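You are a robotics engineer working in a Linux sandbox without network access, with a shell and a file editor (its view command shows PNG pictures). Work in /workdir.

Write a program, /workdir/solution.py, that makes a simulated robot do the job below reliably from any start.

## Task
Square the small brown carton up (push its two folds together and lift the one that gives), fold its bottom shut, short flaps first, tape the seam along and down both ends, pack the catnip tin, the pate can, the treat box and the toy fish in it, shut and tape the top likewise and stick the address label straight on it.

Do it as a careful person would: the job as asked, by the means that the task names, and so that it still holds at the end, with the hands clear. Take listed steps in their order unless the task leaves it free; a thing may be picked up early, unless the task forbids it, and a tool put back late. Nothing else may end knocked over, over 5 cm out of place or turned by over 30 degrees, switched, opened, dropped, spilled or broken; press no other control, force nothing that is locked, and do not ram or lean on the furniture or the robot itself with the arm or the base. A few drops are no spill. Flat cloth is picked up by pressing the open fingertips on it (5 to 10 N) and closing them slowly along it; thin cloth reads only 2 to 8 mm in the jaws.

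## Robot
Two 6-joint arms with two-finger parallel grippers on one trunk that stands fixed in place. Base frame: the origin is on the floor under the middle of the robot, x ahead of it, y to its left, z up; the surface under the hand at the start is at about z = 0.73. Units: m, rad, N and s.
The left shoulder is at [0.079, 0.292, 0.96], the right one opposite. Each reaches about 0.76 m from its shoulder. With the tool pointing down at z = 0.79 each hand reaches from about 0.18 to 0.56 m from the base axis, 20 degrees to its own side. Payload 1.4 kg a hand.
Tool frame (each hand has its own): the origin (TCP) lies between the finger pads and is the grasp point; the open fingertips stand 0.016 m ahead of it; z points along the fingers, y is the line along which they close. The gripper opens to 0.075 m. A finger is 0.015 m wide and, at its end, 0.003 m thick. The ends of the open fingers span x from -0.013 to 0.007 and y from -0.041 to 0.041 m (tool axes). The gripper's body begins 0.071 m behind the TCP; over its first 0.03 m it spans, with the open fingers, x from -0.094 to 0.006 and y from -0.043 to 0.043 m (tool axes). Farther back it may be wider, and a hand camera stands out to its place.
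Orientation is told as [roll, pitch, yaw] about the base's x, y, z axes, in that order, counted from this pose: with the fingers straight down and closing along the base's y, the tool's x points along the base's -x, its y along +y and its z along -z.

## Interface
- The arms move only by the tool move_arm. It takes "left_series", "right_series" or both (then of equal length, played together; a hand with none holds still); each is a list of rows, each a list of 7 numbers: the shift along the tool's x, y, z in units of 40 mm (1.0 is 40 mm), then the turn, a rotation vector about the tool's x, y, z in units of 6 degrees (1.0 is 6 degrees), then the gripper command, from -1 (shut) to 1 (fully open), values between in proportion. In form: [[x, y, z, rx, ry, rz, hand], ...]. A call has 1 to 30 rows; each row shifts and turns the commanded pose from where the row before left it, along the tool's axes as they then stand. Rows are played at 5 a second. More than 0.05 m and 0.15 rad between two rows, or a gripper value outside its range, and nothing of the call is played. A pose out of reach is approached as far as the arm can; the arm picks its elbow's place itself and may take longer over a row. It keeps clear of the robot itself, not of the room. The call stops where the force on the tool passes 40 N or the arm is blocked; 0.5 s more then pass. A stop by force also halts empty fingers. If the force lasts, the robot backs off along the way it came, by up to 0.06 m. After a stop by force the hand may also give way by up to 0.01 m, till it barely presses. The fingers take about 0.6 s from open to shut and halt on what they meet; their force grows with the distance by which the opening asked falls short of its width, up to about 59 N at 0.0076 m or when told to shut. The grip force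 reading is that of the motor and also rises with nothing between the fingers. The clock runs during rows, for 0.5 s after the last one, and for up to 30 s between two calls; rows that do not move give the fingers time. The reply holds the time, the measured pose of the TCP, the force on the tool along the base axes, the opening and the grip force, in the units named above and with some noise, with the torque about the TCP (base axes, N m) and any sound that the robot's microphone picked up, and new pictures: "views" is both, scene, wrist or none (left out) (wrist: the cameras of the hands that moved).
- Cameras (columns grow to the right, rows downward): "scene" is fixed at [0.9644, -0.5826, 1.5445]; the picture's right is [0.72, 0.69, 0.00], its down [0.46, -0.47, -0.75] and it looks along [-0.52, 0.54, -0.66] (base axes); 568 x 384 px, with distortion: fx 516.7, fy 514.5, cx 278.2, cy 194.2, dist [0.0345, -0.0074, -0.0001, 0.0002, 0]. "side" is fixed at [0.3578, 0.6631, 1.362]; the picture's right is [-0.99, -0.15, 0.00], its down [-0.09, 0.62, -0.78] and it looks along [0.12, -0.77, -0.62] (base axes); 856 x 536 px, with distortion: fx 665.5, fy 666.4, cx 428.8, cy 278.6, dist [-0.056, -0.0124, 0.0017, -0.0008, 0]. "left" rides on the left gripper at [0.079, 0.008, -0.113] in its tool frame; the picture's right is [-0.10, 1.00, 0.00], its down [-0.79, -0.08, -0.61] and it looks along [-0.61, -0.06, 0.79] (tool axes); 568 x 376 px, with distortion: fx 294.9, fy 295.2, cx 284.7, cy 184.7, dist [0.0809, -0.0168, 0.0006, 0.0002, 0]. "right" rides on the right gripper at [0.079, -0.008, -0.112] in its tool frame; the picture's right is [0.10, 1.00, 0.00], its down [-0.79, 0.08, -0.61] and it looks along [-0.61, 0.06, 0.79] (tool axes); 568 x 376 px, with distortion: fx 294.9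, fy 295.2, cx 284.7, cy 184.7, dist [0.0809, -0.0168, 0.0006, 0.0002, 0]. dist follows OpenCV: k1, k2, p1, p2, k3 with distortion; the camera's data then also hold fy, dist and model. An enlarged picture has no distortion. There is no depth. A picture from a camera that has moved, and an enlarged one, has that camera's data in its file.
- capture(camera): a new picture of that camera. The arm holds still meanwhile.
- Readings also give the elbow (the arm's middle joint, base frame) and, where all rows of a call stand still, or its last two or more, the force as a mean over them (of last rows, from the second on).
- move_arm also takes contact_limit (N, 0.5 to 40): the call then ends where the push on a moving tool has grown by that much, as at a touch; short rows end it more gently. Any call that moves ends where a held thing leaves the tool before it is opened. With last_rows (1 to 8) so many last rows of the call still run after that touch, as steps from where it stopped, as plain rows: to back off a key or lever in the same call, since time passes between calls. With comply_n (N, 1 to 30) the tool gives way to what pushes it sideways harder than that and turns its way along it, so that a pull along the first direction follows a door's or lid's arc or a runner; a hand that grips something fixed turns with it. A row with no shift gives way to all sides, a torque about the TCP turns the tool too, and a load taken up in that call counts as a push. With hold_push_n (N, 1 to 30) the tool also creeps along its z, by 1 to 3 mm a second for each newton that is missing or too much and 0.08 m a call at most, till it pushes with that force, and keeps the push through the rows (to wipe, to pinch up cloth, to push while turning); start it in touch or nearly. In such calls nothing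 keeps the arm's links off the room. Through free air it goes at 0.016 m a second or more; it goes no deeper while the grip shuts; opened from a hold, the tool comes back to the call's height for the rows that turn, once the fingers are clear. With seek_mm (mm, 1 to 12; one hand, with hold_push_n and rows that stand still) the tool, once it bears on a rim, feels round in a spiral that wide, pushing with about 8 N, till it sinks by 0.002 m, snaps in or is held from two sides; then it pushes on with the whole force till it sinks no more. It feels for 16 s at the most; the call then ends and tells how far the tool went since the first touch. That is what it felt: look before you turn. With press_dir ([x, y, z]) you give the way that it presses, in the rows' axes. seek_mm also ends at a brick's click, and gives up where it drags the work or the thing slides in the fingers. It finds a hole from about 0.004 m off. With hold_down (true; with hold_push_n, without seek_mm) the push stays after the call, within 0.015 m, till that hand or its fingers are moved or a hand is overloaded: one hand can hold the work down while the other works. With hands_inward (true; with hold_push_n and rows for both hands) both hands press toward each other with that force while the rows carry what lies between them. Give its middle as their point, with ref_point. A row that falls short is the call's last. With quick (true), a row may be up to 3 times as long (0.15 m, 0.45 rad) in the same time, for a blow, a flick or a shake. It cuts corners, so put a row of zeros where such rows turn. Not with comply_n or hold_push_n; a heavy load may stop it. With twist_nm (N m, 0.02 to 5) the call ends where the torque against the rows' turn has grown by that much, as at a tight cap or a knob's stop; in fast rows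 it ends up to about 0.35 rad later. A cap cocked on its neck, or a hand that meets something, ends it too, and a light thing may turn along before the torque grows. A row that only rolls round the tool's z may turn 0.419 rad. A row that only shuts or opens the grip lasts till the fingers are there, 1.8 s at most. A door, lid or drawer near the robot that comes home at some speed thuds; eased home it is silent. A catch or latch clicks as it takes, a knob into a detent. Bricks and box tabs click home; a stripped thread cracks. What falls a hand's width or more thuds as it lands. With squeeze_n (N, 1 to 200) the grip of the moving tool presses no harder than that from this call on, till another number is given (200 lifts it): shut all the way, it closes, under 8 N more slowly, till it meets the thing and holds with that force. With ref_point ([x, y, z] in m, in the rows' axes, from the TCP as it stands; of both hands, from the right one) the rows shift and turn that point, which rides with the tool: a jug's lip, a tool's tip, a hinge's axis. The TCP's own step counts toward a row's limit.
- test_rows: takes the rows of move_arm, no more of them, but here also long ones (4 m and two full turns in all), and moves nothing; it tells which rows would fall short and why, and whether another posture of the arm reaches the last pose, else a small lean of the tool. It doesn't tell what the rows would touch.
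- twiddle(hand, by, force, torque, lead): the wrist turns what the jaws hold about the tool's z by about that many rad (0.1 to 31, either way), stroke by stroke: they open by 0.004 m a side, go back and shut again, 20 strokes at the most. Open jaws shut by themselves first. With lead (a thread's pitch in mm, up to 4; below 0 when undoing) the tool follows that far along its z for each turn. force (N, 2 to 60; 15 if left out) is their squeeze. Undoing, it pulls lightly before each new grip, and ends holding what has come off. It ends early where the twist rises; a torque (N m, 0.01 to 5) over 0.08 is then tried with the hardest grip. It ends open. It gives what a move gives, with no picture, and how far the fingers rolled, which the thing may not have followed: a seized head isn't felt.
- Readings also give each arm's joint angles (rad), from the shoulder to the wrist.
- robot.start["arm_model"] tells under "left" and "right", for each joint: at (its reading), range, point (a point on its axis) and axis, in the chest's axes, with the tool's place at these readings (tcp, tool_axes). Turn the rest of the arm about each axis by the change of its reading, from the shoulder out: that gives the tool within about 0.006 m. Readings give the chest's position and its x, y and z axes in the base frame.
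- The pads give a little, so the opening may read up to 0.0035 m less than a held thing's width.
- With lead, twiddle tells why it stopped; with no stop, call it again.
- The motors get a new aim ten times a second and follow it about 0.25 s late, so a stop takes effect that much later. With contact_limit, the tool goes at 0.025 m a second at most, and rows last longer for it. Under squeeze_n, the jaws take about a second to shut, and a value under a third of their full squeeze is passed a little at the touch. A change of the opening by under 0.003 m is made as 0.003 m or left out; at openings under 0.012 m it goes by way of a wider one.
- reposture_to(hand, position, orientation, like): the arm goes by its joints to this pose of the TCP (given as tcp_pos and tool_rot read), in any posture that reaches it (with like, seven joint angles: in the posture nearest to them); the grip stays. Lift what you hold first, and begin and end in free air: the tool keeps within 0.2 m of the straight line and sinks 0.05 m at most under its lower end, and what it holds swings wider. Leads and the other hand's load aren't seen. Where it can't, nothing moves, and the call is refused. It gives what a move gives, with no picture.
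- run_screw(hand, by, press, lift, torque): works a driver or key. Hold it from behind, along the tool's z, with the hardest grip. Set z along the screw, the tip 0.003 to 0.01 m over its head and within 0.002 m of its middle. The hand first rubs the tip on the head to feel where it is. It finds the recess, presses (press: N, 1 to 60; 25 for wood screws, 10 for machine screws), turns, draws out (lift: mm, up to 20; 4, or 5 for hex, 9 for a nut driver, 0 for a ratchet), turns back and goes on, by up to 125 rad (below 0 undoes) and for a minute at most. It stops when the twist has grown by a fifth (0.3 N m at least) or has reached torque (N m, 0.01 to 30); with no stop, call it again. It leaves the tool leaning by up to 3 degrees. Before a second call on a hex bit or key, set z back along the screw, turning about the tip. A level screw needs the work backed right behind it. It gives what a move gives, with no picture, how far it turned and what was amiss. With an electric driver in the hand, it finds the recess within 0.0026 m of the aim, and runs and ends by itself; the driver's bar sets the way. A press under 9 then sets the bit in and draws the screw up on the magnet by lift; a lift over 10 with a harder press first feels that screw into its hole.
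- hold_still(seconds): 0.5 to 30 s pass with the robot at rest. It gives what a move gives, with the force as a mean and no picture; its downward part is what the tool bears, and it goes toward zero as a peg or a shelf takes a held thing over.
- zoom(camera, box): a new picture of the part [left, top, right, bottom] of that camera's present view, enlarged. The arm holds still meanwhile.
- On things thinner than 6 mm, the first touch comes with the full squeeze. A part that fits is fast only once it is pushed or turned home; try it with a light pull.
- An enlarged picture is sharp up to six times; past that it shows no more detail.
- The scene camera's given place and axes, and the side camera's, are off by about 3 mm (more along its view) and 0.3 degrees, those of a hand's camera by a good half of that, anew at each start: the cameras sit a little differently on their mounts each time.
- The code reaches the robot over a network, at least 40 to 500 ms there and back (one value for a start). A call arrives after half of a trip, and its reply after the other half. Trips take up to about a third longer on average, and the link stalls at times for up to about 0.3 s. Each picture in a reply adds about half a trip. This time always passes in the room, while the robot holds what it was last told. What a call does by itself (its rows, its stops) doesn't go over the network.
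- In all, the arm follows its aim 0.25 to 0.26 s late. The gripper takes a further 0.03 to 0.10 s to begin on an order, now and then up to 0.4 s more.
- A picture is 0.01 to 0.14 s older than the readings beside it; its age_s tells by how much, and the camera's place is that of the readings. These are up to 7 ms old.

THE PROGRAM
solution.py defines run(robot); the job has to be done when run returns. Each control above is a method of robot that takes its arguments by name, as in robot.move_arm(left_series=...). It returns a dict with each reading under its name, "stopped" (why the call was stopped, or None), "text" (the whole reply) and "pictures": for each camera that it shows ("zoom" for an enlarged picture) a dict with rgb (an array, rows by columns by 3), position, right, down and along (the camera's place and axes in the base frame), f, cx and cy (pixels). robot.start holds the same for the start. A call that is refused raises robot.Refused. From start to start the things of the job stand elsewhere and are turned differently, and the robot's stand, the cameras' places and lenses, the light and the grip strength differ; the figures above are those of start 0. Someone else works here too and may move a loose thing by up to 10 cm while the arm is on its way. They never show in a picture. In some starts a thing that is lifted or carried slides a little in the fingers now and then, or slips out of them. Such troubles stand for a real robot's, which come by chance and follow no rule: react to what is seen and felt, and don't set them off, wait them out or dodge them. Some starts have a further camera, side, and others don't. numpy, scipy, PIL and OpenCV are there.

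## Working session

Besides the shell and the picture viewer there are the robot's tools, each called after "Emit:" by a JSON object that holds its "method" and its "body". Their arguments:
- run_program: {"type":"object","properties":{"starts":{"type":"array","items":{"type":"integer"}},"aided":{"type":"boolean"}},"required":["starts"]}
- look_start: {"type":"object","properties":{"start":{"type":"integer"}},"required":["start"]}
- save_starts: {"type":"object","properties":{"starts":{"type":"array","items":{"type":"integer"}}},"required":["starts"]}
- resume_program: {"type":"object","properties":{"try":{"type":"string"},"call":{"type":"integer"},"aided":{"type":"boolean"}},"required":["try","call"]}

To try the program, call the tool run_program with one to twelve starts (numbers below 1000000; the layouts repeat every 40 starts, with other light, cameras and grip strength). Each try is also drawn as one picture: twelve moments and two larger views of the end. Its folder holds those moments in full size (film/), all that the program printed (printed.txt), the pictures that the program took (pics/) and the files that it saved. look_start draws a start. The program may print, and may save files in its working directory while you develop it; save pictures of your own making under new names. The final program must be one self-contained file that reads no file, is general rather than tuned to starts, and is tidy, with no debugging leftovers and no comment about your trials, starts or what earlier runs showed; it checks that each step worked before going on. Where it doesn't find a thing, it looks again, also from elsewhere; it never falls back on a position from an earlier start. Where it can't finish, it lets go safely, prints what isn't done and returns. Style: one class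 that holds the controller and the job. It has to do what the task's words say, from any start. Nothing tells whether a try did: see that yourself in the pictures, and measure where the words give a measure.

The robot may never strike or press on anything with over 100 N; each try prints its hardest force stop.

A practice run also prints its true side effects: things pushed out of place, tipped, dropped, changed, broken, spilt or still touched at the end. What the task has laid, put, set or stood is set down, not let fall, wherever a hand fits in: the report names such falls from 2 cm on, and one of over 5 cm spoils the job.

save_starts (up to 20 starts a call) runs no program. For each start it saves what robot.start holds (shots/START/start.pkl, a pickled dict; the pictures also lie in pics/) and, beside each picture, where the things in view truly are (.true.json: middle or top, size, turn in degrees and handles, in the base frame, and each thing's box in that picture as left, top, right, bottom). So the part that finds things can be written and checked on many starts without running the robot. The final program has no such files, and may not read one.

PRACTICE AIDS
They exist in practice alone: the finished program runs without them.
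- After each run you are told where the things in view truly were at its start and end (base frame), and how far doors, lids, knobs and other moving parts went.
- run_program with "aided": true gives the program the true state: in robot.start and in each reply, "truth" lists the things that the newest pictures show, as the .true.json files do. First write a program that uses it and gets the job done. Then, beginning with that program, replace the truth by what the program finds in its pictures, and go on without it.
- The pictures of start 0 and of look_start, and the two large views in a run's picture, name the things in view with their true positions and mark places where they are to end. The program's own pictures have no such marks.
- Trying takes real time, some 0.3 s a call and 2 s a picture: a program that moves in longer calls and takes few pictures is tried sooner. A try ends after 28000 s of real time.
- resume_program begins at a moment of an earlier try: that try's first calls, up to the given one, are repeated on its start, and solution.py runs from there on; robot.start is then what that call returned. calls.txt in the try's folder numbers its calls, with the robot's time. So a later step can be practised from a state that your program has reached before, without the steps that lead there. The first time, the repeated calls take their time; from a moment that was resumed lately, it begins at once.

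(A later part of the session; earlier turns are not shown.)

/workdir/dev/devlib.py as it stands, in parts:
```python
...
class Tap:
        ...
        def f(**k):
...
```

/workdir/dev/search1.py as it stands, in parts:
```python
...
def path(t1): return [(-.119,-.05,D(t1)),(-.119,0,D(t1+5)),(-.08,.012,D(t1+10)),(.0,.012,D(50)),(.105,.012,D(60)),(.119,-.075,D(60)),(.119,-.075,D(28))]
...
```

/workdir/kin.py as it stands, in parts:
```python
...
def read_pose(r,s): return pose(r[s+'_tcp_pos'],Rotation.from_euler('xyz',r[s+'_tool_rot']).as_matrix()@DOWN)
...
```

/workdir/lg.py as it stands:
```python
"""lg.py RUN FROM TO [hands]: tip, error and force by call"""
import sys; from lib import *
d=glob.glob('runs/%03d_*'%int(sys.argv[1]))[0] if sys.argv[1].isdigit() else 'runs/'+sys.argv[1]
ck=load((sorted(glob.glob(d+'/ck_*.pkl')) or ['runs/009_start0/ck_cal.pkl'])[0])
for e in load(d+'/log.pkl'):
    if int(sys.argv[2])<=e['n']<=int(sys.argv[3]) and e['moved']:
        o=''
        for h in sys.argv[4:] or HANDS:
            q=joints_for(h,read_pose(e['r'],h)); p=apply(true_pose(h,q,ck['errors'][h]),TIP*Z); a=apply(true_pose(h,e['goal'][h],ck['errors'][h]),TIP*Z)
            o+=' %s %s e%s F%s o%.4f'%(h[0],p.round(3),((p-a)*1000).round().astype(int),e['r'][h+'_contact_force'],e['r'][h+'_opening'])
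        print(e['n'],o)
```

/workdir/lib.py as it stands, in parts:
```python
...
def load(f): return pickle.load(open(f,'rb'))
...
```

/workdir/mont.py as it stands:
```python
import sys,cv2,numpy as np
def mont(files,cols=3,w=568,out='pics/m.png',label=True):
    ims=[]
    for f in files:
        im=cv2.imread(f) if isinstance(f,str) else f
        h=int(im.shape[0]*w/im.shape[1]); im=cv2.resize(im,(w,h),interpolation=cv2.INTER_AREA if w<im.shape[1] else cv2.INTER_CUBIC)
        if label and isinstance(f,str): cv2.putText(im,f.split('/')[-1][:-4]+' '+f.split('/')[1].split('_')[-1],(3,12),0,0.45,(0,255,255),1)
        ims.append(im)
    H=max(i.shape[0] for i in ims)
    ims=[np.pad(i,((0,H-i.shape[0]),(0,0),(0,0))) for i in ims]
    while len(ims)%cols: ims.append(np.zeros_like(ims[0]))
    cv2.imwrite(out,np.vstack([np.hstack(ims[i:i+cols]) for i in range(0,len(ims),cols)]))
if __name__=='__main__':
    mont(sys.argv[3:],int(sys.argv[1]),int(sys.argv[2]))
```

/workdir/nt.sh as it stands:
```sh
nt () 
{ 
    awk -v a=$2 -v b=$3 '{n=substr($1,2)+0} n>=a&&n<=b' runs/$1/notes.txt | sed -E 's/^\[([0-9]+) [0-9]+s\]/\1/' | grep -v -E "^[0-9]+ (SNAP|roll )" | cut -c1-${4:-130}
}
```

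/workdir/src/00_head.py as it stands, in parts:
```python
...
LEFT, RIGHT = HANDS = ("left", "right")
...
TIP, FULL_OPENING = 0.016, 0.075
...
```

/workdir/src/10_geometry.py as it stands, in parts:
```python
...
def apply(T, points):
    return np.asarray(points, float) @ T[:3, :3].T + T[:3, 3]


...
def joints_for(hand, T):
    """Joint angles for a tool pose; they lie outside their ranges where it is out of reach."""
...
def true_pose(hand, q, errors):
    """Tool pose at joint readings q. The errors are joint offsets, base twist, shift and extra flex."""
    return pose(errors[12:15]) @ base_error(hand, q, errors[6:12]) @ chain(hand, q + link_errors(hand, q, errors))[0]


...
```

```bash
cd /workdir && . ./nt.sh; nt 064_start7 112 186 190; python3 lg.py 064_start7 120 134; python3 lg.py 064_start7 146 158;  nt 064_start26 84 98 190;  python3 lg.py 064_start26 90 96 right; python3 mont.py 2 640 runs/064_start7/s*_trouble* runs/064_start26/s009*_trouble*
```

```text
114 see carton 0.79 [ 0.401 -0.003  0.738] yaw -79 up 0 shear 2 [0. 0. 0. 0.]
133 TEXT stopped in row 3 (left hand): the force on the tool passed its limit at 42 N (the readings are from after the stop); the commanded pose is now the measured one
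133 TROUBLE a move did not finish: stopped in row 3 (left hand): the force on the tool passed its limit at 42 N (the readings are from after the stop); the commanded pose is now the measured
142 see carton 0.48 [ 0.335 -0.118  0.81 ] yaw -87 up 0 shear 89 [0. 0. 0. 0.]
142 see carton 0.71 [ 0.371 -0.045  0.75 ] yaw -86 up 0 shear 11 [0. 0. 0. 0.]
142 off carton [ 0.373 -0.043  0.756] yaw -86 up -0.00 shear 15 [1 0 0 0 1 0 0 0]
142 pick place 0.75 False [0.388 0.   ] -1.37 now 0.57
158 TROUBLE a fold has slipped off the fingertips require < check < push_folds < achieve
162 TEXT heard: thud
166 see carton 0.62 [ 0.383 -0.039  0.75 ] yaw -113 up 0 shear 11 [0. 0. 0. 0.]
166 BAD carton [ 0.383 -0.035  0.761] yaw -114 up -0.00 shear 19 [1 0 1 0 1 0 0 0]
183 TROUBLE a fold has slipped off the fingertips require < check < push_folds < achieve
184 FAIL line 2345, in troubled < line 2276, in achieve < line 1672, in square_up < line 2490, in experiment < line 2367, in run < line 130, in require < line 1629, in check < line 1648, in 
184 end left tip [0.424 0.073 0.746] err mm [-27.8 -49.1  11.5] deg [-7.2  4.9 -0.9] F [2.3, 1.9, -0.2] open 0.0
184 end right tip [ 0.325 -0.183  0.814] err mm [20.8 24.4 18.1] deg [ 7.9 -5.6  2. ] F [-1.3, -2.2, -1.4] open 0.0099
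120  l [0.358 0.184 0.741] e[-2 -1 -1] F[0.5, 0.6, -2.1] o0.0000 r [ 0.432 -0.191  0.742] e[-3  1 -2] F[-0.8, -1.2, 1.5] o0.0100
121  l [0.359 0.184 0.742] e[-1 -1  0] F[-0.2, 0.6, -2.7] o0.0000 r [ 0.431 -0.191  0.742] e[-3  1 -2] F[-0.4, -0.4, 0.8] o0.0100
122  l [0.356 0.184 0.733] e[-5  1 -2] F[-2.3, 0.7, 5.3] o0.0000 r [ 0.427 -0.193  0.734] e[-7 -1 -1] F[-0.4, -2.0, 7.5] o0.0097
123  l [0.362 0.171 0.734] e[-2  3 -1] F[-3.9, 4.2, 6.5] o0.0000 r [ 0.427 -0.193  0.733] e[-7 -1 -2] F[-0.8, -1.5, 6.2] o0.0097
124  l [0.362 0.17  0.734] e[-2  3 -1] F[-3.8, 6.1, 6.7] o0.0000 r [ 0.427 -0.191  0.734] e[-8  1 -1] F[-0.6, -5.2, 4.7] o0.0097
125  l [0.362 0.169 0.734] e[-2  2 -1] F[-4.9, 9.8, 6.5] o0.0000 r [ 0.426 -0.19   0.735] e[-8  2  0] F[1.1, -7.1, 4.7] o0.0095
126  l [0.362 0.169 0.734] e[-1  1  0] F[-3.5, 6.7, 5.2] o0.0000 r [ 0.429 -0.189  0.75 ] e[-5  3 -1] F[2.1, -7.3, -2.1] o0.0095
127  l [0.362 0.167 0.735] e[-1  0  0] F[-5.6, 11.8, 5.3] o0.0000 r [ 0.425 -0.188  0.751] e[-10   4   0] F[2.0, -11.2, -1.4] o0.0092
128  l [0.362 0.166 0.736] e[-1 -2  1] F[-6.1, 16.4, 6.0] o0.0000 r [ 0.423 -0.185  0.751] e[-11   7   0] F[3.7, -16.4, -0.4] o0.0089
129  l [0.362 0.165 0.735] e[-2  0  2] F[-5.7, 18.2, 8.0] o0.0000 r [ 0.422 -0.185  0.759] e[-12   6  -3] F[3.2, -14.7, -1.1] o0.0089
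130  l [0.363 0.162 0.735] e[-2  0  1] F[-6.4, 16.7, 8.0] o0.0000 r [ 0.426 -0.184  0.782] e[-8  5  0] F[2.1, -13.6, 0.7] o0.0092
131  l [0.364 0.156 0.734] e[-2  1  0] F[-5.8, 13.5, 6.2] o0.0000 r [ 0.427 -0.18   0.806] e[-6  5  1] F[2.3, -9.9, 1.5] o0.0095
132  l [0.366 0.148 0.733] e[-2  7 -1] F[-6.0, 15.9, 11.9] o0.0000 r [ 0.424 -0.165  0.839] e[-7  9  1] F[1.0, -6.1, 1.5] o0.0097
133  l [0.368 0.146 0.732] e[-4 23 -2] F[-0.3, 1.9, 3.3] o0.0000 r [ 0.418 -0.159  0.855] e[-10   4  -6] F[1.0, -2.5, 0.6] o0.0099
146  l [0.354 0.145 0.775] e[-2 -2  1] F[-1.0, 1.8, 0.4] o0.0000 r [ 0.384 -0.239  0.799] e[ 0 -1 -2] F[2.0, 0.6, -1.9] o0.0100
147  l [0.353 0.145 0.743] e[-3 -2  1] F[0.3, 1.1, 1.6] o0.0000 r [ 0.381 -0.239  0.763] e[-3 -1 -6] F[-1.3, 1.5, 1.2] o0.0100
148  l [0.358 0.145 0.741] e[ 2 -1 -1] F[0.8, 0.3, 0.8] o0.0000 r [ 0.383 -0.237  0.765] e[ 0  0 -3] F[1.2, -0.1, -2.2] o0.0100
149  l [0.355 0.145 0.74 ] e[-1 -1 -2] F[-0.4, 1.1, 1.7] o0.0000 r [ 0.385 -0.237  0.767] e[ 1  0 -1] F[-0.3, 0.0, -2.1] o0.0100
150  l [0.353 0.146 0.74 ] e[-3 -1 -2] F[-0.5, 0.2, 1.5] o0.0000 r [ 0.385 -0.239  0.771] e[ 1 -2  2] F[0.0, 0.2, -1.1] o0.0100
151  l [0.35  0.147 0.739] e[-6  0 -3] F[-1.5, -0.1, 1.1] o0.0000 r [ 0.385 -0.238  0.77 ] e[ 1 -1  1] F[-1.9, 0.9, 0.7] o0.0100
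152  l [0.354 0.146 0.731] e[-2  2 -4] F[-0.8, 0.7, 3.1] o0.0000 r [ 0.385 -0.238  0.748] e[ 1 -1 -6] F[-0.4, 0.4, 1.2] o0.0100
153  l [0.357 0.128 0.732] e[-1 -1 -3] F[-3.0, 2.0, 2.2] o0.0000 r [ 0.385 -0.238  0.748] e[ 2 -1 -6] F[-0.1, 0.3, 1.6] o0.0100
154  l [0.358 0.123 0.732] e[ 1 -5 -3] F[-1.1, 1.5, 0.5] o0.0000 r [ 0.383 -0.231  0.75 ] e[-1  6 -4] F[-0.8, -0.7, 1.2] o0.0099
155  l [0.358 0.122 0.732] e[ 0 -6 -3] F[-3.9, 6.0, 2.8] o0.0000 r [ 0.381 -0.229  0.751] e[-2  8 -3] F[0.7, -4.4, 1.6] o0.0096
156  l [0.359 0.12  0.732] e[ 2 -9 -3] F[-3.1, 4.5, 2.3] o0.0000 r [ 0.38  -0.22   0.781] e[-3 17  5] F[-0.6, -2.8, -1.2] o0.0099
157  l [0.363 0.1   0.737] e[  6 -28   2] F[-0.7, 4.7, 0.4] o0.0000 r [ 0.377 -0.201  0.792] e[-6 36 17] F[1.3, -3.2, -1.3] o0.0099
158  l [0.366 0.091 0.741] e[  9 -37   6] F[-2.6, 7.9, 0.8] o0.0000 r [ 0.371 -0.181  0.813] e[-13  56  37] F[0.5, -5.0, 2.7] o0.0099
89 pick toy fish right 0.9 [0, 0, -0.7, 0.0]
89 pick spot 0.73 [ 0.352 -0.55 ] 0
91 see toy fish 0.6 [ 0.434 -0.186] -171
95 TEXT stopped in row 3 (right hand): the force on the tool passed its limit at 40 N (the readings are from after the stop); the commanded pose is now the measured one
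95 TROUBLE a move did not finish: stopped in row 3 (right hand): the force on the tool passed its limit at 40 N (the readings are from after the stop); the commanded pose is now the measured
97 pick toy fish right 0.9 [0, 0, -0.7, 0.0]
97 pick spot 0.71 [ 0.352 -0.55 ] 0
90  r [ 0.429 -0.186  0.796] e[-4  0  1] F[2.6, 1.1, -1.2] o0.0564
91  r [ 0.43  -0.186  0.796] e[-3  0  1] F[1.9, 0.6, -1.6] o0.0564
92  r [ 0.43  -0.189  0.77 ] e[-2 -3  0] F[-1.1, -0.2, 0.4] o0.0564
93  r [ 0.43  -0.186  0.768] e[-3  0 -2] F[-2.3, -0.7, 2.3] o0.0564
94  r [ 0.435 -0.187  0.771] e[2 0 1] F[-1.9, -0.6, 1.4] o0.0564
95  r [ 0.426 -0.19   0.736] e[-7 -4  0] F[-3.4, -0.2, 5.9] o0.0564
```

View /workdir/pics/m.png

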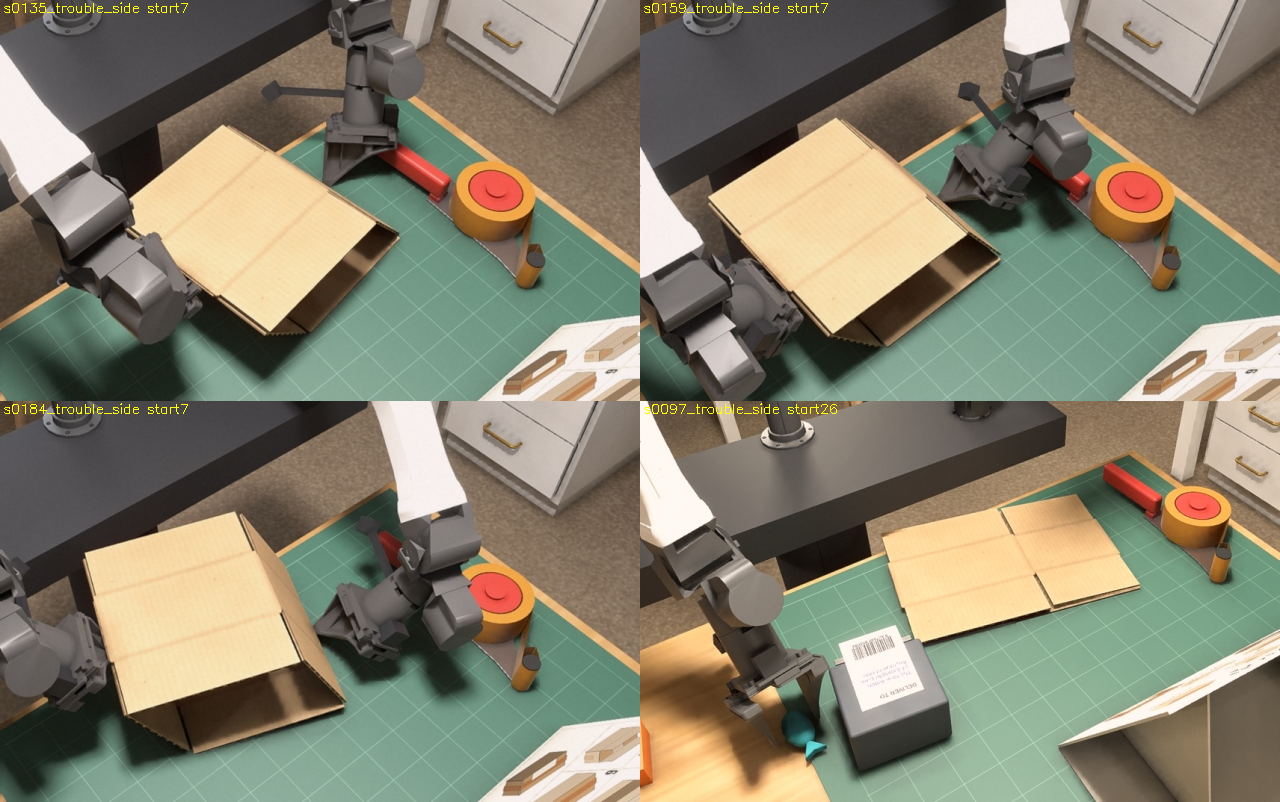

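```bash
cd /workdir && cat > w/j11.py <<'E'
import sys; from lib import *
for d in sorted(glob.glob('runs/%s_start*'%sys.argv[1])):
    A=load(d+'/log.pkl'); ck=load(d+'/ck_1.pkl'); o=[]; on=False
    if not os.path.exists(d+'/ck_2.pkl'): continue
    a=load(d+'/ck_2.pkl')['calls']; b=load(d+'/ck_3.pkl')['calls'] if os.path.exists(d+'/ck_3.pkl') else 999
    for e in A:
        if not a<e['n']<b or len(e['moved'])<2: continue
        P={h:apply(true_pose(h,joints_for(h,read_pose(e['r'],h)),ck['errors'][h]),TIP*Z) for h in HANDS}; Q={h:apply(true_pose(h,e['goal'][h],ck['errors'][h]),TIP*Z) for h in HANDS}
        if e['r']['left_opening']<.002 and Q[RIGHT][2]>.756 and Q[LEFT][2]<.76:
            F=e['r']['left_contact_force']; o.append('z%.0f y%.0f F%.0f/%.0f'%(P[LEFT][2]*1000-732,(P[LEFT]-Q[LEFT])[1]*1000,F[1],F[2]))
    print(d[9:],' | '.join(o[:8]))
E
sed -i '1s/.*/import glob,pickle,os,sys/' lib.py; ./r w/j11.py 064
```

```text
start1 z2 y-6 F17/0 | z2 y-2 F16/0 | z1 y2 F13/2 | z1 y0 F9/1 | z1 y1 F5/-0 | z1 y4 F5/0 | z1 y7 F5/2 | z0 y5 F3/4
start13 z3 y-9 F18/2 | z2 y-5 F15/3 | z2 y-3 F14/3 | z-0 y2 F11/2 | z0 y3 F9/2 | z-0 y3 F8/3 | z-0 y12 F10/3 | z-0 y10 F5/3
start15 z1 y-8 F18/1 | z1 y-4 F16/-0 | z1 y-0 F15/1 | z1 y-3 F7/-3 | z1 y-5 F5/0 | z1 y-5 F3/-2 | z1 y-3 F5/-0 | z0 y-1 F1/3
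start2 z2 y-6 F18/3 | z2 y-2 F16/4 | z2 y-1 F13/4 | z1 y-1 F10/3 | z-0 y-1 F8/3 | z0 y3 F7/3 | z-0 y10 F8/3 | z-0 y9 F7/4
start22 z2 y-3 F16/3 | z1 y0 F13/2 | z1 y4 F12/2 | z1 y4 F8/2 | z1 y2 F6/3 | z1 y4 F3/-2 | z1 y6 F2/-1 | z-0 y7 F4/4
start26 z1 y-9 F18/1 | z1 y-4 F18/1 | z1 y-1 F15/2 | z1 y1 F10/2 | z1 y5 F9/3 | z0 y16 F11/6 | z0 y28 F14/8 | z0 y29 F11/11
start3 z1 y-7 F18/3 | z2 y-3 F15/-0 | z1 y-2 F12/-0 | z1 y2 F9/-1 | z1 y-3 F5/-3 | z1 y-4 F3/-3 | z1 y-3 F1/-1 | z-0 y-1 F1/2
start31 z1 y-9 F17/-0 | z1 y-5 F15/1 | z1 y-2 F14/2 | z1 y3 F11/1 | z1 y-1 F6/-3 | z1 y-6 F2/-2 | z1 y3 F6/-0 | z-0 y3 F2/3
start6 z2 y-8 F18/1 | z2 y-4 F15/3 | z2 y-1 F14/2 | z2 y1 F10/-1 | z2 y4 F9/0 | z2 y-1 F4/-2 | z2 y4 F6/1 | z1 y2 F2/4
start7 z3 y-0 F18/8 | z3 y-0 F17/8 | z2 y1 F14/6 | z1 y7 F16/12 | z0 y23 F2/3 | z11 y-2 F1/2 | z9 y-1 F0/1 | z8 y-1 F1/2
start8 z1 y-7 F20/5 | z1 y-4 F16/4 | z0 y-2 F13/4 | z1 y4 F12/4 | z1 y4 F10/6 | z1 y8 F13/9 | z1 y12 F11/5 | z1 y12 F6/4
```

```bash
cd /workdir && . ./nt.sh; nt 064_start3 841 890 150; echo; nt 064_start13 758 830 150; ls runs/064_start3/s08[5-9]* runs/064_start13/s0[78]* | xargs -n1 basename | tr '\n' ' '; python3 mont.py 4 400 runs/064_start3/s08*_{hang,laid,held,out}_s*.jpg runs/064_start13/s0[78]*_{hang,laid,held,out}_s*.jpg
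```

```text
842 DONE gun_back real 3901 cpu 259
844 see carton 0.64 [0.408 0.05  0.784] yaw 25 up 1 shear 93 [90. 98. 90. 91.]
844 see address label 0.3 [ 0.381 -0.007] 26
844 pick label 0.66 [0.45, 0, 1] left
849 see label feeder 0.7 [ 0.591 -0.183] -31
849 BAD label feeder [11. -8. -0.] 1.9 tilt 0
856 see carton 0.45 [0.407 0.05  0.784] yaw 25 up 1 shear 93 [90. 98. 90. 91.]
856 see carton 0.45 [0.406 0.05  0.784] yaw 26 up -1 shear 90 [90. 98. 90. 91.]
859 see carton 0.64 [0.405 0.051 0.784] yaw 27 up -1 shear 90 [90. 98. 90. 91.]
859 BAD carton [0.408 0.048 0.784] yaw 25 up 1.00 shear 93 [90 98 90 91 90 90 90 90]
859 pick lay 0.45 [0.394 0.078 0.837] [0.9, 1.2, 0.8]
869 laid left tip [0.353 0.061 0.845] err mm [-1.2 -1.   1.1] deg [0.1 0.5 0.1] F [0.4, 0.5, 0.7] open 0.0
875 held left tip [0.353 0.06  0.845] err mm [-0.8 -1.8  0.6] deg [-0.3  0.4  0.1] F [1.0, 0.7, 0.7] open 0.0
875 held right tip [0.388 0.076 0.841] err mm [ 4.7  3.4 12. ] deg [ 1.1 -0.7  0.3] F [-0.2, -0.9, 4.1] open 0.0
878 out left tip [0.322 0.044 0.85 ] err mm [ 0.1 -2.6  3.1] deg [-0.7  0.1 -0. ] F [0.3, 2.9, 1.3] open 0.014
881 travel left room -0.0073
887 see carton 0.65 [0.408 0.049 0.784] yaw 25 up 1 shear 93 [90. 98. 90. 91.]
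887 see address label 0.15 [0.334 0.084] 27
887 pick label -0.21 [0.6, 0, 1] right
887 TROUBLE no arm can take the label require < take_label < lay_label < achieve
888 FAIL line 2345, in troubled < line 2276, in achieve < line 2240, in stick_label < line 2490, in experiment < line 2367, in run < line 130, in requ
888 end left tip [0.366 0.218 1.259] err mm [ 1.2  0.6 -2.9] deg [-0.6  1.  -0.2] F [0.4, -1.0, -0.1] open 0.0
888 end right tip [ 0.36  -0.224  1.264] err mm [ 2.1  1.6 -0.7] deg [-0.4 -0.8  1.1] F [-0.9, 1.3, -1.4] open 0.0
890 END

759 DONE gun_back real 4007 cpu 242
761 see carton 0.73 [0.404 0.048 0.784] yaw 24 up 1 shear 90 [90. 99. 90. 92.]
761 off carton [0.407 0.048 0.784] yaw 24 up 1.00 shear 93 [90 97 90 94 90 90 90 90]
761 see address label 0.31 [ 0.384 -0.005] 25
761 pick label 0.67 [0.15, 0.6, 1] right
764 see label feeder 0.65 [ 0.671 -0.296] 2
764 BAD label feeder [11. -1. -0.] 2.2 tilt 0
771 see carton 0.67 [0.407 0.049 0.784] yaw 25 up 1 shear 90 [90. 99. 90. 92.]
771 off carton [0.407 0.048 0.784] yaw 24 up 1.00 shear 93 [90 97 90 94 90 90 90 90]
771 pick lay 0.45 [0.42  0.019 0.837] [0.3, 0.0, 0]
780 laid right tip [ 0.39  -0.022  0.847] err mm [ 0.1 -0.2  2.5] deg [-0.1  0.1 -0.1] F [-2.2, -1.0, 3.6] open 0.0
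784 held left tip [0.408 0.016 0.838] err mm [-1.2  2.6  9.2] deg [ 0.5  0.2 -0. ] F [1.1, -0.8, 9.7] open 0.0
784 held right tip [ 0.391 -0.022  0.847] err mm [ 0.4 -0.4  2.3] deg [-0.1 -0.2 -0. ] F [-0.3, 1.2, 1.8] open 0.0
787 out right tip [ 0.358 -0.036  0.846] err mm [-0.4  0.1 -1.5] deg [-0.1  0.4  0.1] F [1.3, 1.6, -2.8] open 0.014
795 see carton 0.66 [0.404 0.047 0.784] yaw 25 up 1 shear 90 [90. 99. 90. 92.]
795 off carton [0.407 0.048 0.784] yaw 25 up 1.00 shear 93 [90 97 90 94 90 90 90 90]
795 see address label 0.86 [0.417 0.017] 24
803 see carton 0.66 [0.406 0.047 0.784] yaw 25 up 1 shear 90 [90. 99. 90. 92.]
803 off carton [0.407 0.048 0.784] yaw 25 up 1.00 shear 93 [90 97 90 94 90 90 90 90]
803 see address label 0.83 [0.418 0.017] 24
804 DONE stick_label real 4235 cpu 246
806 END
s0776_hang_scene.jpg s0777_hang_side.jpg s0779_laid_scene.jpg s0780_laid_side.jpg s0783_held_scene.jpg s0784_held_side.jpg s0786_out_scene.jpg s0787_out_side.jpg s0805_done_scene.jpg s0806_done_side.jpg s0865_hang_scene.jpg s0866_hang_side.jpg s0868_laid_scene.jpg s0869_laid_side.jpg s0874_held_scene.jpg s0875_held_side.jpg s0877_out_scene.jpg s0878_out_side.jpg s0888_trouble_side.jpg s0889_end_scene.jpg s0890_end_side.jpg 
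```

View /workdir/pics/m.png

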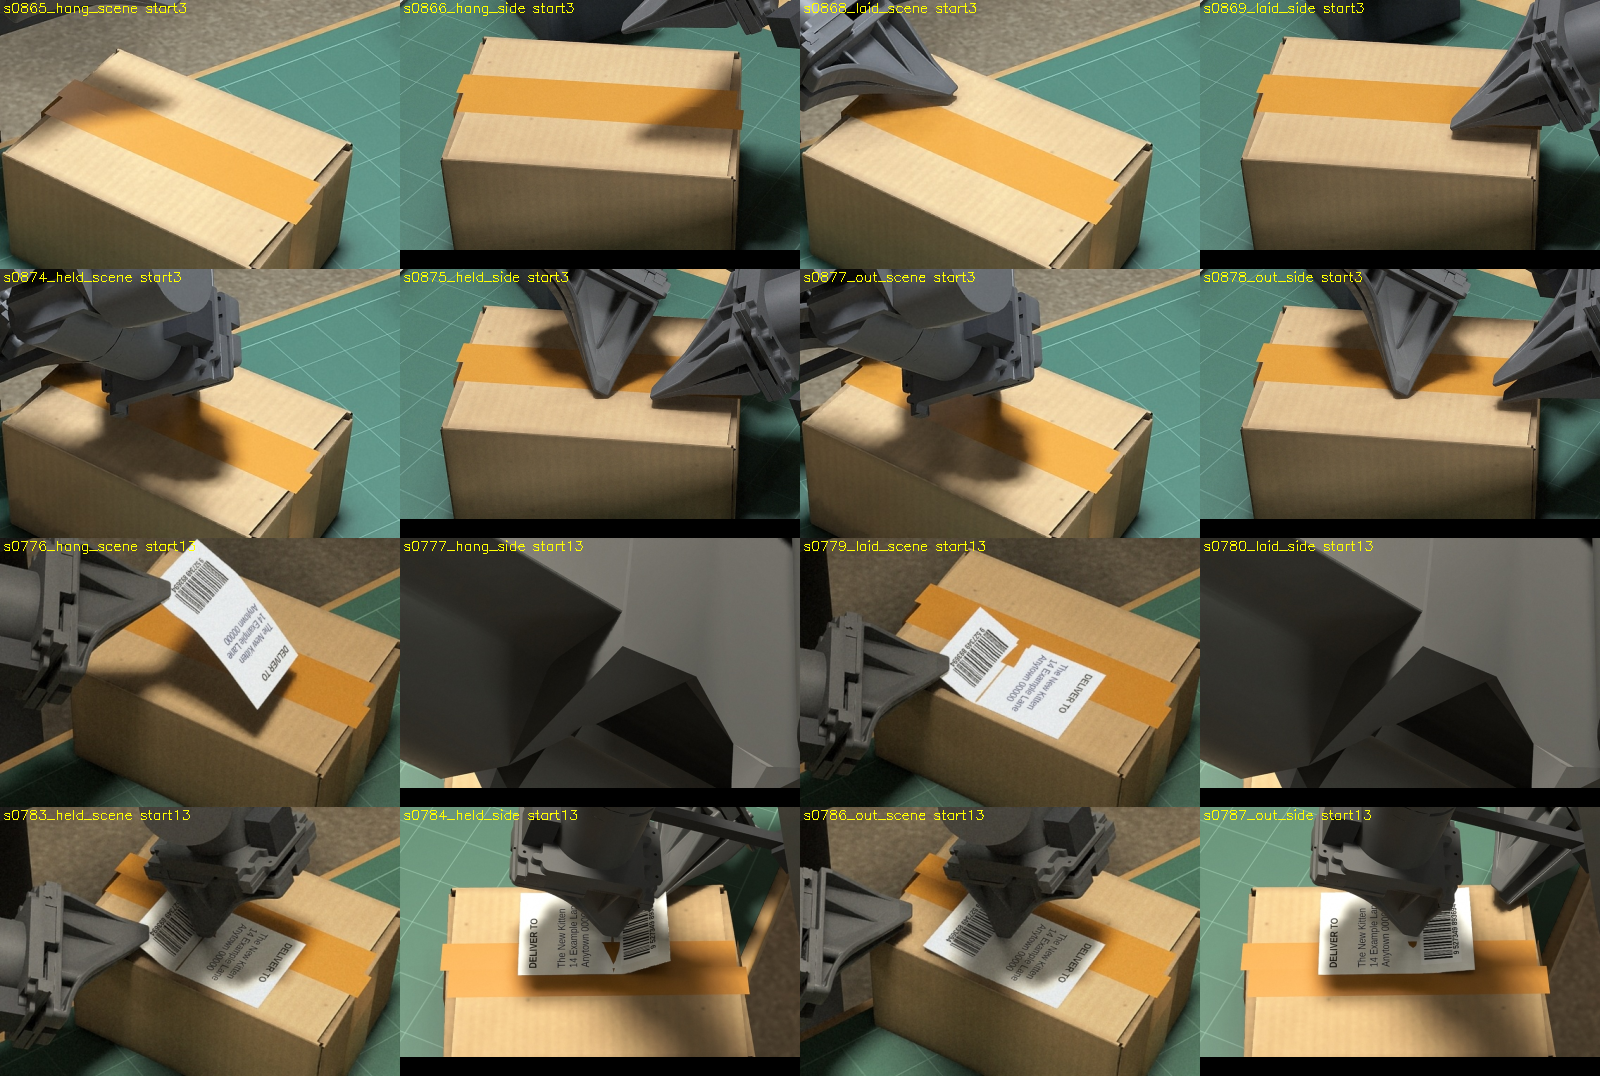

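```bash
cd /workdir && python3 lg.py 064_start3 849 856 left; python3 lg.py 064_start13 764 770 right; grep -h "pick label" runs/064_start{8,22}/notes.txt; grep -h "label feeder" runs/064_start{3,8,22,13}/notes.txt | cut -c1-100; cat > /tmp/a.py <<'E'
from lib import *
a=cv2.imread('runs/064_start3/s0889_end_scene.jpg'); b=cv2.imread('runs/064_start3/s0890_end_side.jpg'); f=cv2.imread('runs/064_start3/film.png'); print(f.shape)
cv2.imwrite('/tmp/f.png',f[int(f.shape[0]*.6):])
E
./r /tmp/a.py; python3 mont.py 1 1300 /tmp/f.png; sed -n 1,75p src/25_matching.py
```

```text
849  l [ 0.491 -0.118  0.814] e[2 1 0] F[1.0, -1.4, 0.6] o0.0349
850  l [ 0.489 -0.12   0.814] e[2 1 0] F[1.1, -2.2, 0.2] o0.0349
851  l [ 0.517 -0.14   0.823] e[-5  0  8] F[-9.7, 7.9, 5.4] o0.0349
852  l [ 0.518 -0.14   0.822] e[-4  0  7] F[-16.8, 11.2, 10.6] o0.0349
853  l [ 0.519 -0.14   0.821] e[-3  0  6] F[-23.3, 15.1, 14.7] o0.0349
854  l [ 0.512 -0.136  0.805] e[-10   4  -9] F[-21.1, 12.3, 12.1] o0.0000
855  l [ 0.535 -0.134  0.906] e[13  6  1] F[-0.4, 0.9, -2.0] o0.0000
856  l [ 0.535 -0.133  0.904] e[12  7  0] F[-0.7, 0.8, -1.7] o0.0000
764  r [ 0.561 -0.342  0.81 ] e[1 0 1] F[0.0, -0.2, 1.1] o0.0351
765  r [ 0.556 -0.341  0.808] e[ 0  1 -1] F[1.4, -1.7, -2.1] o0.0351
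766  r [ 0.59  -0.319  0.815] e[0 0 5] F[-1.8, 1.5, 2.7] o0.0351
767  r [ 0.589 -0.319  0.804] e[ 0  0 -6] F[-2.8, 0.9, 3.7] o0.0351
768  r [ 0.591 -0.319  0.812] e[2 1 3] F[-0.5, 0.3, -1.9] o0.0351
769  r [ 0.591 -0.318  0.815] e[1 1 5] F[-2.3, -2.4, 0.7] o0.0000
770  r [ 0.591 -0.316  0.906] e[1 3 6] F[1.6, -0.8, -2.3] o0.0000
[812 1702s] pick label 0.68 [0.15, -0.3, -1] right
[814 1829s] pick label 0.68 [0.15, 0.3, 1] right
[42 80s] see label feeder 0.76 [ 0.583 -0.174] -29
[849 1789s] see label feeder 0.7 [ 0.591 -0.183] -31
[849 1789s] BAD label feeder [11. -8. -0.] 1.9 tilt 0
[42 77s] see label feeder 0.74 [ 0.666 -0.281] -9
[818 1718s] see label feeder 0.71 [ 0.674 -0.282] -9
[818 1718s] BAD label feeder [10. -2. -0.] 1.0 tilt 0
[42 82s] see label feeder 0.73 [ 0.548 -0.308] 13
[819 1841s] see label feeder 0.55 [ 0.559 -0.308] 14
[819 1841s] BAD label feeder [12.  0. -0.] 0.9 tilt 0
[42 92s] see label feeder 0.76 [ 0.664 -0.296] 0
[42 92s] off label feeder [ 3. -1. -0.] 0.0 tilt 0
[764 1854s] see label feeder 0.65 [ 0.671 -0.296] 2
[764 1854s] BAD label feeder [11. -1. -0.] 2.2 tilt 0
(1000, 1280, 3)


# ---------------------------------------------------------------- finding things in pictures
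# A thing's looks are flat convex faces: corners, colour, and how much each side counts as an edge.

def oval(x, y, z, half_length, half_width, count=12):
    return np.array([vec(x, y, z) + (half_length, half_width, 0) * heading(a) for a in np.arange(count) * 2 * np.pi / count])


def oblong(x, y, z, half_length, half_width):
    return vec(x, y, z) + np.array([(1, 1, 0), (-1, 1, 0), (-1, -1, 0), (1, -1, 0)]) * (half_length, half_width, 0)


def prism(top, height, colour, top_colour):
    foot = top - height * Z
    sides = [(np.array([top[i], foot[i], foot[i - 1], top[i - 1]]), colour, (0.5 * (len(top) == 4), 0.7, 0, 0))
             for i in range(len(top))]
    return [(top, top_colour, 1)] + sides


def looks_of(name):
    if name == FISH:
        tail = np.array([(-0.016, 0, 0.014), (-0.036, 0.014, 0.014), (-0.036, -0.014, 0.014)])
        return [(oval(0.0095, 0, 0.011, 0.028, 0.018), "cyan", 1), (tail, "cyan", 1)]
    if name in SIZE:
        length, width, height = SIZE[name]
        top = (oblong if name == BOX else oval)(0, 0, height, length / 2, width / 2)
        return prism(top, height, *{TIN: ("green", "steel"), CAN: ("purple", "steel"), BOX: ("orange", "orange")}[name])
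    if name == GUN:
        return [*prism(oblong(0.007, 0, 0.015, 0.063, 0.01), 0.03, "red", "red"),
                *prism(oval(0.128, 0.027, 0.025, 0.054, 0.054, 20), 0.046, "tape", "tape"),
                (oval(0.128, 0.027, 0.0265, 0.038, 0.038, 20), "red", 1)]
    if name == LABEL:
        return [(oblong(0, 0, 0, 0.057, 0.038), "white", 1)]
    if name == FEEDER:
        return prism(oblong(0, 0, 0.073, 0.057, 0.059), 0.073, "slate", "slate") + posed(ON_FEEDER, looks_of(LABEL))
    return [(np.array([(0, 0.21, 0), (0, -0.21, 0), (0.135, -0.21, 0.27), (0.135, 0.21, 0.27)]), "white", (1, 0.5, 0, 0.5))]


def carton_looks(K, shear, flaps):
    faces = []
    for (T, half), angle in zip(carton_panels(K, shear, flaps), [None] * 4 + list(flaps.flat)):
        corners = apply(T, oblong(0, 0, 0, half[0] + 0.001, half[2])[:, (0, 2, 1)])
        corners = np.roll(corners, 2 * (len(faces) >= 8), axis=0)
        weights = (0, 0.5, 0, 0.5) if angle is None else (angle != SQUARE, 0.6, min(abs(angle), 1), 0.6)
        faces.append((corners, "board", weights))
    return faces


def posed(T, faces):
    return [(apply(T, corners), *rest) for corners, *rest in faces]


def radius_of(faces):
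    corners = np.vstack([face[0] for face in faces])
    return np.sqrt(2 * np.mean(corners[:, :2] ** 2))


def in_view(picture, points):
    height, width = picture["hidden"].shape
    u, v = project(picture, points).astype(int).T
    return ~picture["hidden"][np.clip(v, 0, height - 1), np.clip(u, 0, width - 1)]


def hidden_by(picture, bodies):
    """Mask of the picture's rim and of the pixels behind these convex groups of balls."""
    mask, camera = np.ones(picture["rgb"].shape[:2], np.uint8), picture["pose"]
    mask[2:-2, 2:-2] = 0
    ring = oval(0, 0, 0, 1, 1, 8) @ camera[:3, :3].T
    for balls in bodies:
        points = (balls[:, None, :3] + (balls[:, None, 3:] + 0.003) * ring).reshape(-1, 3)
        points = points[(points - camera[:3, 3]) @ camera[:3, 2] > 0.01]
        if len(points):
            cv2.fillConvexPoly(mask, cv2.convexHull(project(picture, points).astype(np.int32)), 1)
    return mask > 0
```

View /workdir/pics/m.png

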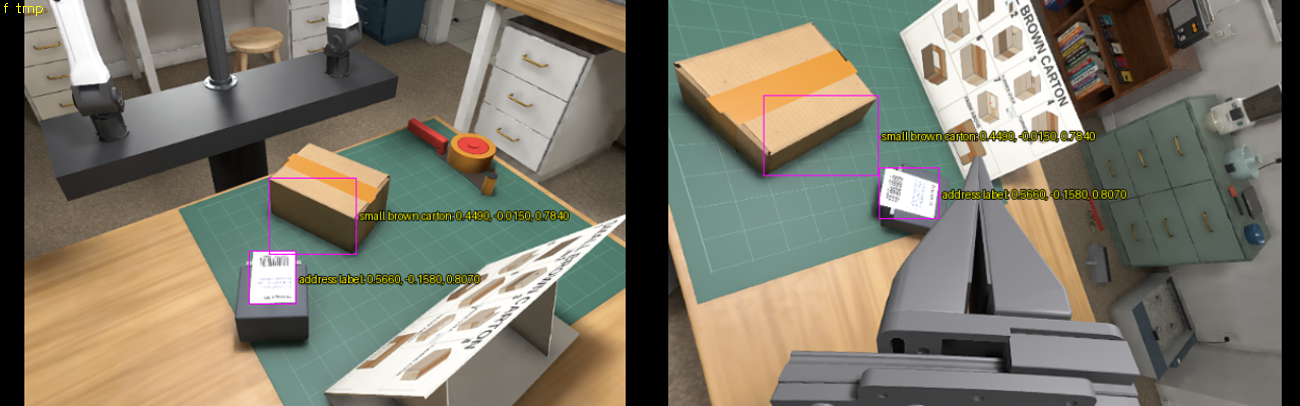

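```bash
cd /workdir && . ./nt.sh; grep -h "see address" runs/064_start{6,26,8,22}/notes.txt | cut -c1-80; nt 064_start26 300 372 170;  grep -E "^\[3(4[0-9]|5[0-2]) .* roll " runs/064_start26/notes.txt; nt 064_start8 312 345 130; sed -n 75,231p src/25_matching.py
```

```text
[754 1898s] see address label 0.5 [0.522 0.011] 23
[762 1932s] see address label 0.45 [0.522 0.01 ] 24
[827 1929s] see address label 0.6 [0.424 0.031] 32
[835 1960s] see address label 0.46 [0.423 0.031] 31
[812 1702s] see address label 0.33 [0.473 0.005] 25
[850 1775s] see address label 0.8 [0.387 0.072] 23
[858 1807s] see address label 0.83 [0.387 0.073] 23
[814 1829s] see address label 0.4 [0.332 0.086] 25
[854 1897s] see address label 0.72 [0.418 0.019] 24
[864 1930s] see address label 0.74 [0.418 0.019] 25
308 fold 9 12 17 27 46 64 87 88
311 RANGE right [0.64 0.9  0.37 1.6  0.26 0.39]
318 see carton 0.72 [0.38  0.077 0.859] yaw 17 up 1 shear 90 [ 53. 107.  85.  99.]
318 BAD carton [0.383 0.077 0.858] yaw 16 up 1.00 shear 90 [53 99 46 94  2  0 -1  0]
319 DONE fold_long_flaps real 1604 cpu 128
319 pick place 0.78 False [0.4  0.08] 0.28 now 0.82
321 see tape gun 0.69 [0.17  0.578] -53
331 grip true -0.1 [-2.  1.  0.] seen 1.2 [0. 0. 1.]
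332 see carton 0.7 [0.378 0.075 0.859] yaw 18 up 1 shear 90 [ 56. 100.  78.  94.]
332 BAD carton [0.382 0.077 0.858] yaw 17 up 1.00 shear 87 [53 99 46 94  2  0 -1  0]
332 pick tape 0.82 [0.06, 0, 1.1, 0.95] [0, -0.06, 1.3, 0.95]
332 pick right 1 [0.06, 0, 0.8, 0.95]
336 hold right tip [0.437 0.094 0.916] err mm [2.1 1.7 5.7] deg [ 0.5 -0.4  0.2] F [-0.8, -0.8, 14.8] open 0.0752
352 TEXT heard: snap, rip
352 TROUBLE the tape has torn require < roll < tape_seam < achieve
357 TEXT heard: snap
364 see carton 0.73 [0.384 0.071 0.859] yaw 20 up 1 shear 87 [90. 99. 90. 94.]
364 off carton [0.386 0.072 0.858] yaw 18 up 1.00 shear 90 [90 99 90 94  2  0 -1  0]
366 see carton 0.7 [0.384 0.071 0.859] yaw 19 up 1 shear 87 [ 92. 100.  91.  93.]
366 off carton [0.386 0.072 0.858] yaw 18 up 1.00 shear 90 [90 99 90 94  2  0 -1  0]
369 see tape gun 0.71 [0.164 0.581] -53
[340 758s] roll -180 [-123.    1.  -59.] rip
[341 759s] roll -168 [-119.   -4.  -41.] rip
[342 760s] roll -153 [-120.   -4.  -25.] rip
[343 762s] roll -138 [-120.   -2.  -13.] None
[344 762s] roll -130 [-111.   -4.    3.] None
[345 764s] roll -110 [-93.   1.  16.] None
[346 765s] roll -98 [-86.   6.   7.] None
[347 766s] roll -83 [-74.   2.   7.] None
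[348 767s] roll -68 [-63.   0.   7.] None
[349 769s] roll -50 [-46.   1.   7.] None
[352 775s] roll -20 [-18.   1.   7.] snap, rip
[352 775s] TROUBLE the tape has torn require < roll < tape_seam < achieve
312 fold 5 8 11 14 26 50 70 88 88
322 see carton 0.75 [0.401 0.04  0.859] yaw 23 up 1 shear 90 [ 55. 110.  50. 102.]
322 BAD carton [0.403 0.04  0.858] yaw 22 up 1.00 shear 90 [53 98 48 98  2  1  0  0]
323 DONE fold_long_flaps real 1546 cpu 121
323 pick place 0.82 False [0.4  0.04] 0.4 now 0.82
325 see tape gun 0.69 [0.373 0.472] -87
334 grip true 0.1 [ 0. -0.  0.] seen 1.1 [0. 0. 0.]
335 see carton 0.74 [0.4   0.038 0.859] yaw 23 up 1 shear 90 [55. 97. 50. 95.]
335 off carton [0.402 0.04  0.858] yaw 23 up 1.00 shear 87 [53 98 48 98  2  1  0  0]
335 pick tape 0.82 [0.06, 0, 1.1, 0.95] [0, -0.06, 1.3, 0.95]
335 pick right 1 [0.06, 0, 0.8, 0.95]
339 hold right tip [0.452 0.06  0.915] err mm [1.7 1.  4.3] deg [ 0.5 -0.2 -0.3] F [-1.9, -0.2, 14.9] open 0.0749
    return mask > 0


def edge_distances(rgb):
    """For each direction, the distance from every pixel to the nearest edge that runs that way."""
    tone = cv2.GaussianBlur(np.log(rgb.astype(np.float32) + 25), (0, 0), 1.0)
    gx, gy = (cv2.Sobel(tone, cv2.CV_32F, *order) * 125 for order in ((1, 0), (0, 1)))
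    edges = cv2.Canny(gx.astype(np.int16), gy.astype(np.int16), 22, 40, L2gradient=True) > 0
    sine, cosine = (cv2.GaussianBlur(term.sum(2), (0, 0), 1.0) for term in (2 * gx * gy, gx * gx - gy * gy))
    runs = np.arctan2(sine, cosine) / 2 + SQUARE
    return [cv2.distanceTransform(np.uint8(~edges | (abs(wrap(runs - way, np.pi)) > 0.25)), cv2.DIST_L2, 3)
            for way in np.arange(DIRECTIONS) * np.pi / DIRECTIONS]


def evidence(picture):
    """Layers of a picture: edge distances in quarter pixels, then how well each colour fits. Unseen pixels hold 255."""
    if "layers" not in picture:
        hue, sat, val = cv2.split(cv2.cvtColor(cv2.GaussianBlur(picture["rgb"] * picture["tint"], (0, 0), 0.8), cv2.COLOR_RGB2HSV))
        colours = [(abs(wrap(hue - sum(hues) / 2, 360)) <= np.ptp(hues) / 2) & (sats[0] <= sat) & (sat <= sats[1]) & (val >= least)
                   for hues, sats, least in COLOURS.values()]
        glare = picture["rgb"].max(2) > 248
        layers = np.uint8([np.minimum(4 * d, 250) for d in edge_distances(picture["rgb"])]
                          + [cv2.GaussianBlur(np.float32(np.maximum(250 * c, 110 * glare)), (0, 0), 1) for c in colours])
        layers[:, picture["hidden"]] = 255
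        picture["layers"] = layers
    return picture["layers"]


def brownness(picture, points):
    """How much less blue than red the picture is at these points; not a number where they are not seen."""
    pixels = np.float32(project(picture, points))[None]
    red, _, blue = cv2.remap(cv2.blur(picture["rgb"], (3, 3)), pixels, None, cv2.INTER_LINEAR)[0].T + 5.0
    return np.where(in_view(picture, points), np.log(red / blue), np.nan)


def covered(eye, points, faces):
    """Which points have one of the faces between them and the eye."""
    hidden, sights = np.zeros(len(points), bool), points - eye
    for corners, *_ in faces:
        sides = np.cross(corners - eye, np.roll(corners, -1, 0) - eye)
        normal = unit(sides.sum(0))
        depth = normal @ (corners[0] - eye)
        hidden |= (sights @ sides.T * depth > 0).all(1) & (sights @ normal * np.sign(depth) > abs(depth) + 0.001)
    return hidden


def probes(faces, spacing):
    """Pieces of the faces' sides: middle, run, weight as an edge, the middle of the face and its colour's layer."""
    sides = np.array([np.r_[a, b - a, weight, corners.mean(0), DIRECTIONS + list(COLOURS).index(colour)]
                      for corners, colour, weights in faces
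                      for a, b, weight in zip(corners, np.roll(corners, -1, 0), np.resize(weights, len(corners)))])
    counts = np.ceil(np.linalg.norm(sides[:, 3:6], axis=1) / spacing).astype(int)
    sides[:, 3:6] /= counts[:, None]
    pieces = np.repeat(sides, counts, axis=0)
    steps = np.concatenate([np.arange(count) + 0.5 for count in counts])
    return pieces[:, :3] + steps[:, None] * pieces[:, 3:6], pieces[:, 3:6], pieces[:, 6], pieces[:, 7:10], pieces[:, 10].astype(int)


def tally(pictures, faces, motions, blur, screens=()):
    """For each motion of the faces: the length of their edges that the pictures bear out, and that is in view;
    then likewise the area that has the right colour. Edges may be off by about `blur`.

    A small part always counts as seen and wrong, so that a mere glimpse is not trusted.
    """
    points, runs, weights, middles, colours = probes(faces, max(0.008, 4 * blur))
    inner = middles + (points - middles) * np.resize((0.85, 0.4, 0.68), len(points))[:, None]
    doubt = 0, weights @ np.linalg.norm(runs, axis=1), 0, np.linalg.norm(np.cross(points - middles, runs), axis=1).sum() / 3
    counts, each = np.outer(doubt, [0.06] * len(motions)), motions[:, :3].transpose(0, 2, 1)

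    def read(picture, layer, pixels):
        layers = evidence(picture)
        u, v = (np.clip(pixels[..., i] + 0.5, 0, layers.shape[2 - i] - 1).astype(int) for i in (0, 1))
        return layers[layer, v, u]

    def pixels_of(picture, points):
        return project(picture, points @ each[:, :3] + each[:, 3:])

    for picture in pictures:
        eye = picture["pose"][:3, 3]
        on_edge, on_face = ~covered(eye, np.vstack([points, inner]), [*faces, *screens]).reshape(2, -1)
        on_edge &= weights > 0
        sights = (points - eye) / np.linalg.norm(points - eye, axis=1)[:, None]
        lengths = (weights * np.linalg.norm(np.cross(sights, runs), axis=1))[on_edge]
        areas = abs(np.cross(points - middles, runs) * sights).sum(1)[on_face] / 2
        pixels = pixels_of(picture, points[on_edge])
        ways = pixels_of(picture, (points + runs / 10)[on_edge]) - pixels
        gaps = read(picture, np.round(np.arctan2(ways[..., 1], ways[..., 0]) * DIRECTIONS / np.pi).astype(int) % DIRECTIONS, pixels)
        fits = read(picture, colours[on_face], pixels_of(picture, inner[on_face]))
        slack = 4 * np.hypot(1.2, blur * picture["f"] / np.linalg.norm(points.mean(0) - eye))
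        counts += [(gaps < 255) / (1 + (gaps / slack) ** 2) @ lengths, (gaps < 255) @ lengths,
                   (fits < 255) * fits / 250 @ areas, (fits < 255) @ areas]
    return counts


def align(pictures, faces, T, reach, turn, step, screens, taken=()):
    """The best score, from 0 to 1, and pose of faces that may be slid and turned in the x-y plane of their frame T."""
    radius = radius_of(faces)
    shifts, turns = (np.linspace(-span, span, 1 + 2 * int(np.ceil(span / size))) for span, size in ((reach, step), (turn, step / radius)))
    offsets = np.array(list(itertools.product(shifts, shifts, turns)))
    poses = np.tile(np.eye(4), (len(offsets), 1, 1))
    poses[:, :2, 3], poses[:, :3, :3] = offsets[:, :2], Rotation.from_rotvec(offsets[:, 2:] * Z).as_matrix()
    found, length, fitting, area = tally(pictures, posed(T, faces), T @ poses @ inverse(T), 0.6 * step + 0.0003, screens)
    scores = (found / length) ** 0.6 * (fitting / area) ** 0.4
    for spot in taken:
        scores *= np.linalg.norm(apply(T, poses[:, :3, 3]) - spot, axis=1) > 0.03
    return scores.max(), T @ poses[np.argmax(scores)]


def best_views(pictures, faces, count):
    """The pictures that show most of the faces, from nearest by."""
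    points = probes(faces, 0.05)[0]

    def worth(picture):
        sight = points.mean(0) - picture["pose"][:3, 3]
        return in_view(picture, points).mean() ** 3 * (0.3 - unit(sight)[2]) / (0.3 + np.linalg.norm(sight))

    return sorted(pictures, key=worth)[-count:] if len(pictures) > count else pictures


def locate(pictures, faces, guesses, reach, turn, screens=(), taken=()):
    """The best score and pose of a thing within this reach and turn of one of the guesses, off the spots that are taken."""
    fits, radius = [(0, T) for T in guesses], radius_of(faces)
    for step, kept in zip(np.geomspace(min(reach / 3, max(0.01, radius / 6)), 0.0006, 4), (len(fits), 8, 3, 1)):
        fits = [align(best_views(pictures, posed(T, faces), 4), faces, T, reach, turn, step, screens, taken)
                for _, T in sorted(fits, key=lambda fit: -fit[0])[:kept]]
        reach, turn = step, min(turn, step / radius)
    return fits[0]


def stance_pose(stance, shear, flaps):
    """The carton's pose over a point of the mat as it rests on either end, on a long wall or on a short one."""
    R = (np.eye(3), rot(np.pi * X), rot(SQUARE * X), rot(SQUARE * X) @ rot(-shear * Z))[stance]
    return pose(-box_corners(carton_panels(pose(R=R), shear, flaps))[..., 2].min() * Z, R)


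def fit_carton(pictures, guesses, reach, turn, stance, shear, expected, screens):
    """The score, pose, shear and flap angles of the carton, which should have about this shear and these angles."""
    def looks(shear, flaps):
        return carton_looks(stance_pose(stance, shear, expected), shear, flaps)

    def merit(index, angle):
        faces = looks(shear, np.where(np.arange(8).reshape(2, 4) == index, angle, flaps))
        found, length, fitting, area = tally(pictures, posed(T, faces), np.eye(4)[None], 0.002, screens)[:, 0]
        return found - 0.45 * length + 15 * (fitting - area) - 0.15 * min(abs(angle - expected[0, index]), 0.4)

    flaps = expected.copy()
    _, T = locate(pictures, looks(shear, flaps), guesses, reach, turn, screens)
    pictures = best_views(pictures, posed(T, looks(shear, flaps)), 4)
    for step in (0.15, 0.05, 0.02):
        shears = shear + step * np.arange(-2, 3) if shear > 0.2 and expected.max() < 1.5 else [shear]
        _, T, shear = max(((*align(pictures, looks(angle, flaps), T, 0.16 * step, step / 2, 0.04 * step, screens), angle)
                           for angle in np.maximum(shears, FLAT)), key=lambda fit: fit[0])
        for index in (3, 1, 2, 0) if stance == UPRIGHT and expected[0].min() < 1.5 else ():
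            angles = np.arange(-0.8, 1.9, 0.06) if step > 0.02 else flaps[0, index] + step * np.arange(-5, 6)
            flaps[0, index] = max(angles, key=lambda angle: merit(index, angle))
    score, T = align(pictures, looks(shear, flaps), T, 0.002, 0.01, 0.0006, screens)
    return score, T @ stance_pose(stance, shear, expected), shear, flaps
```

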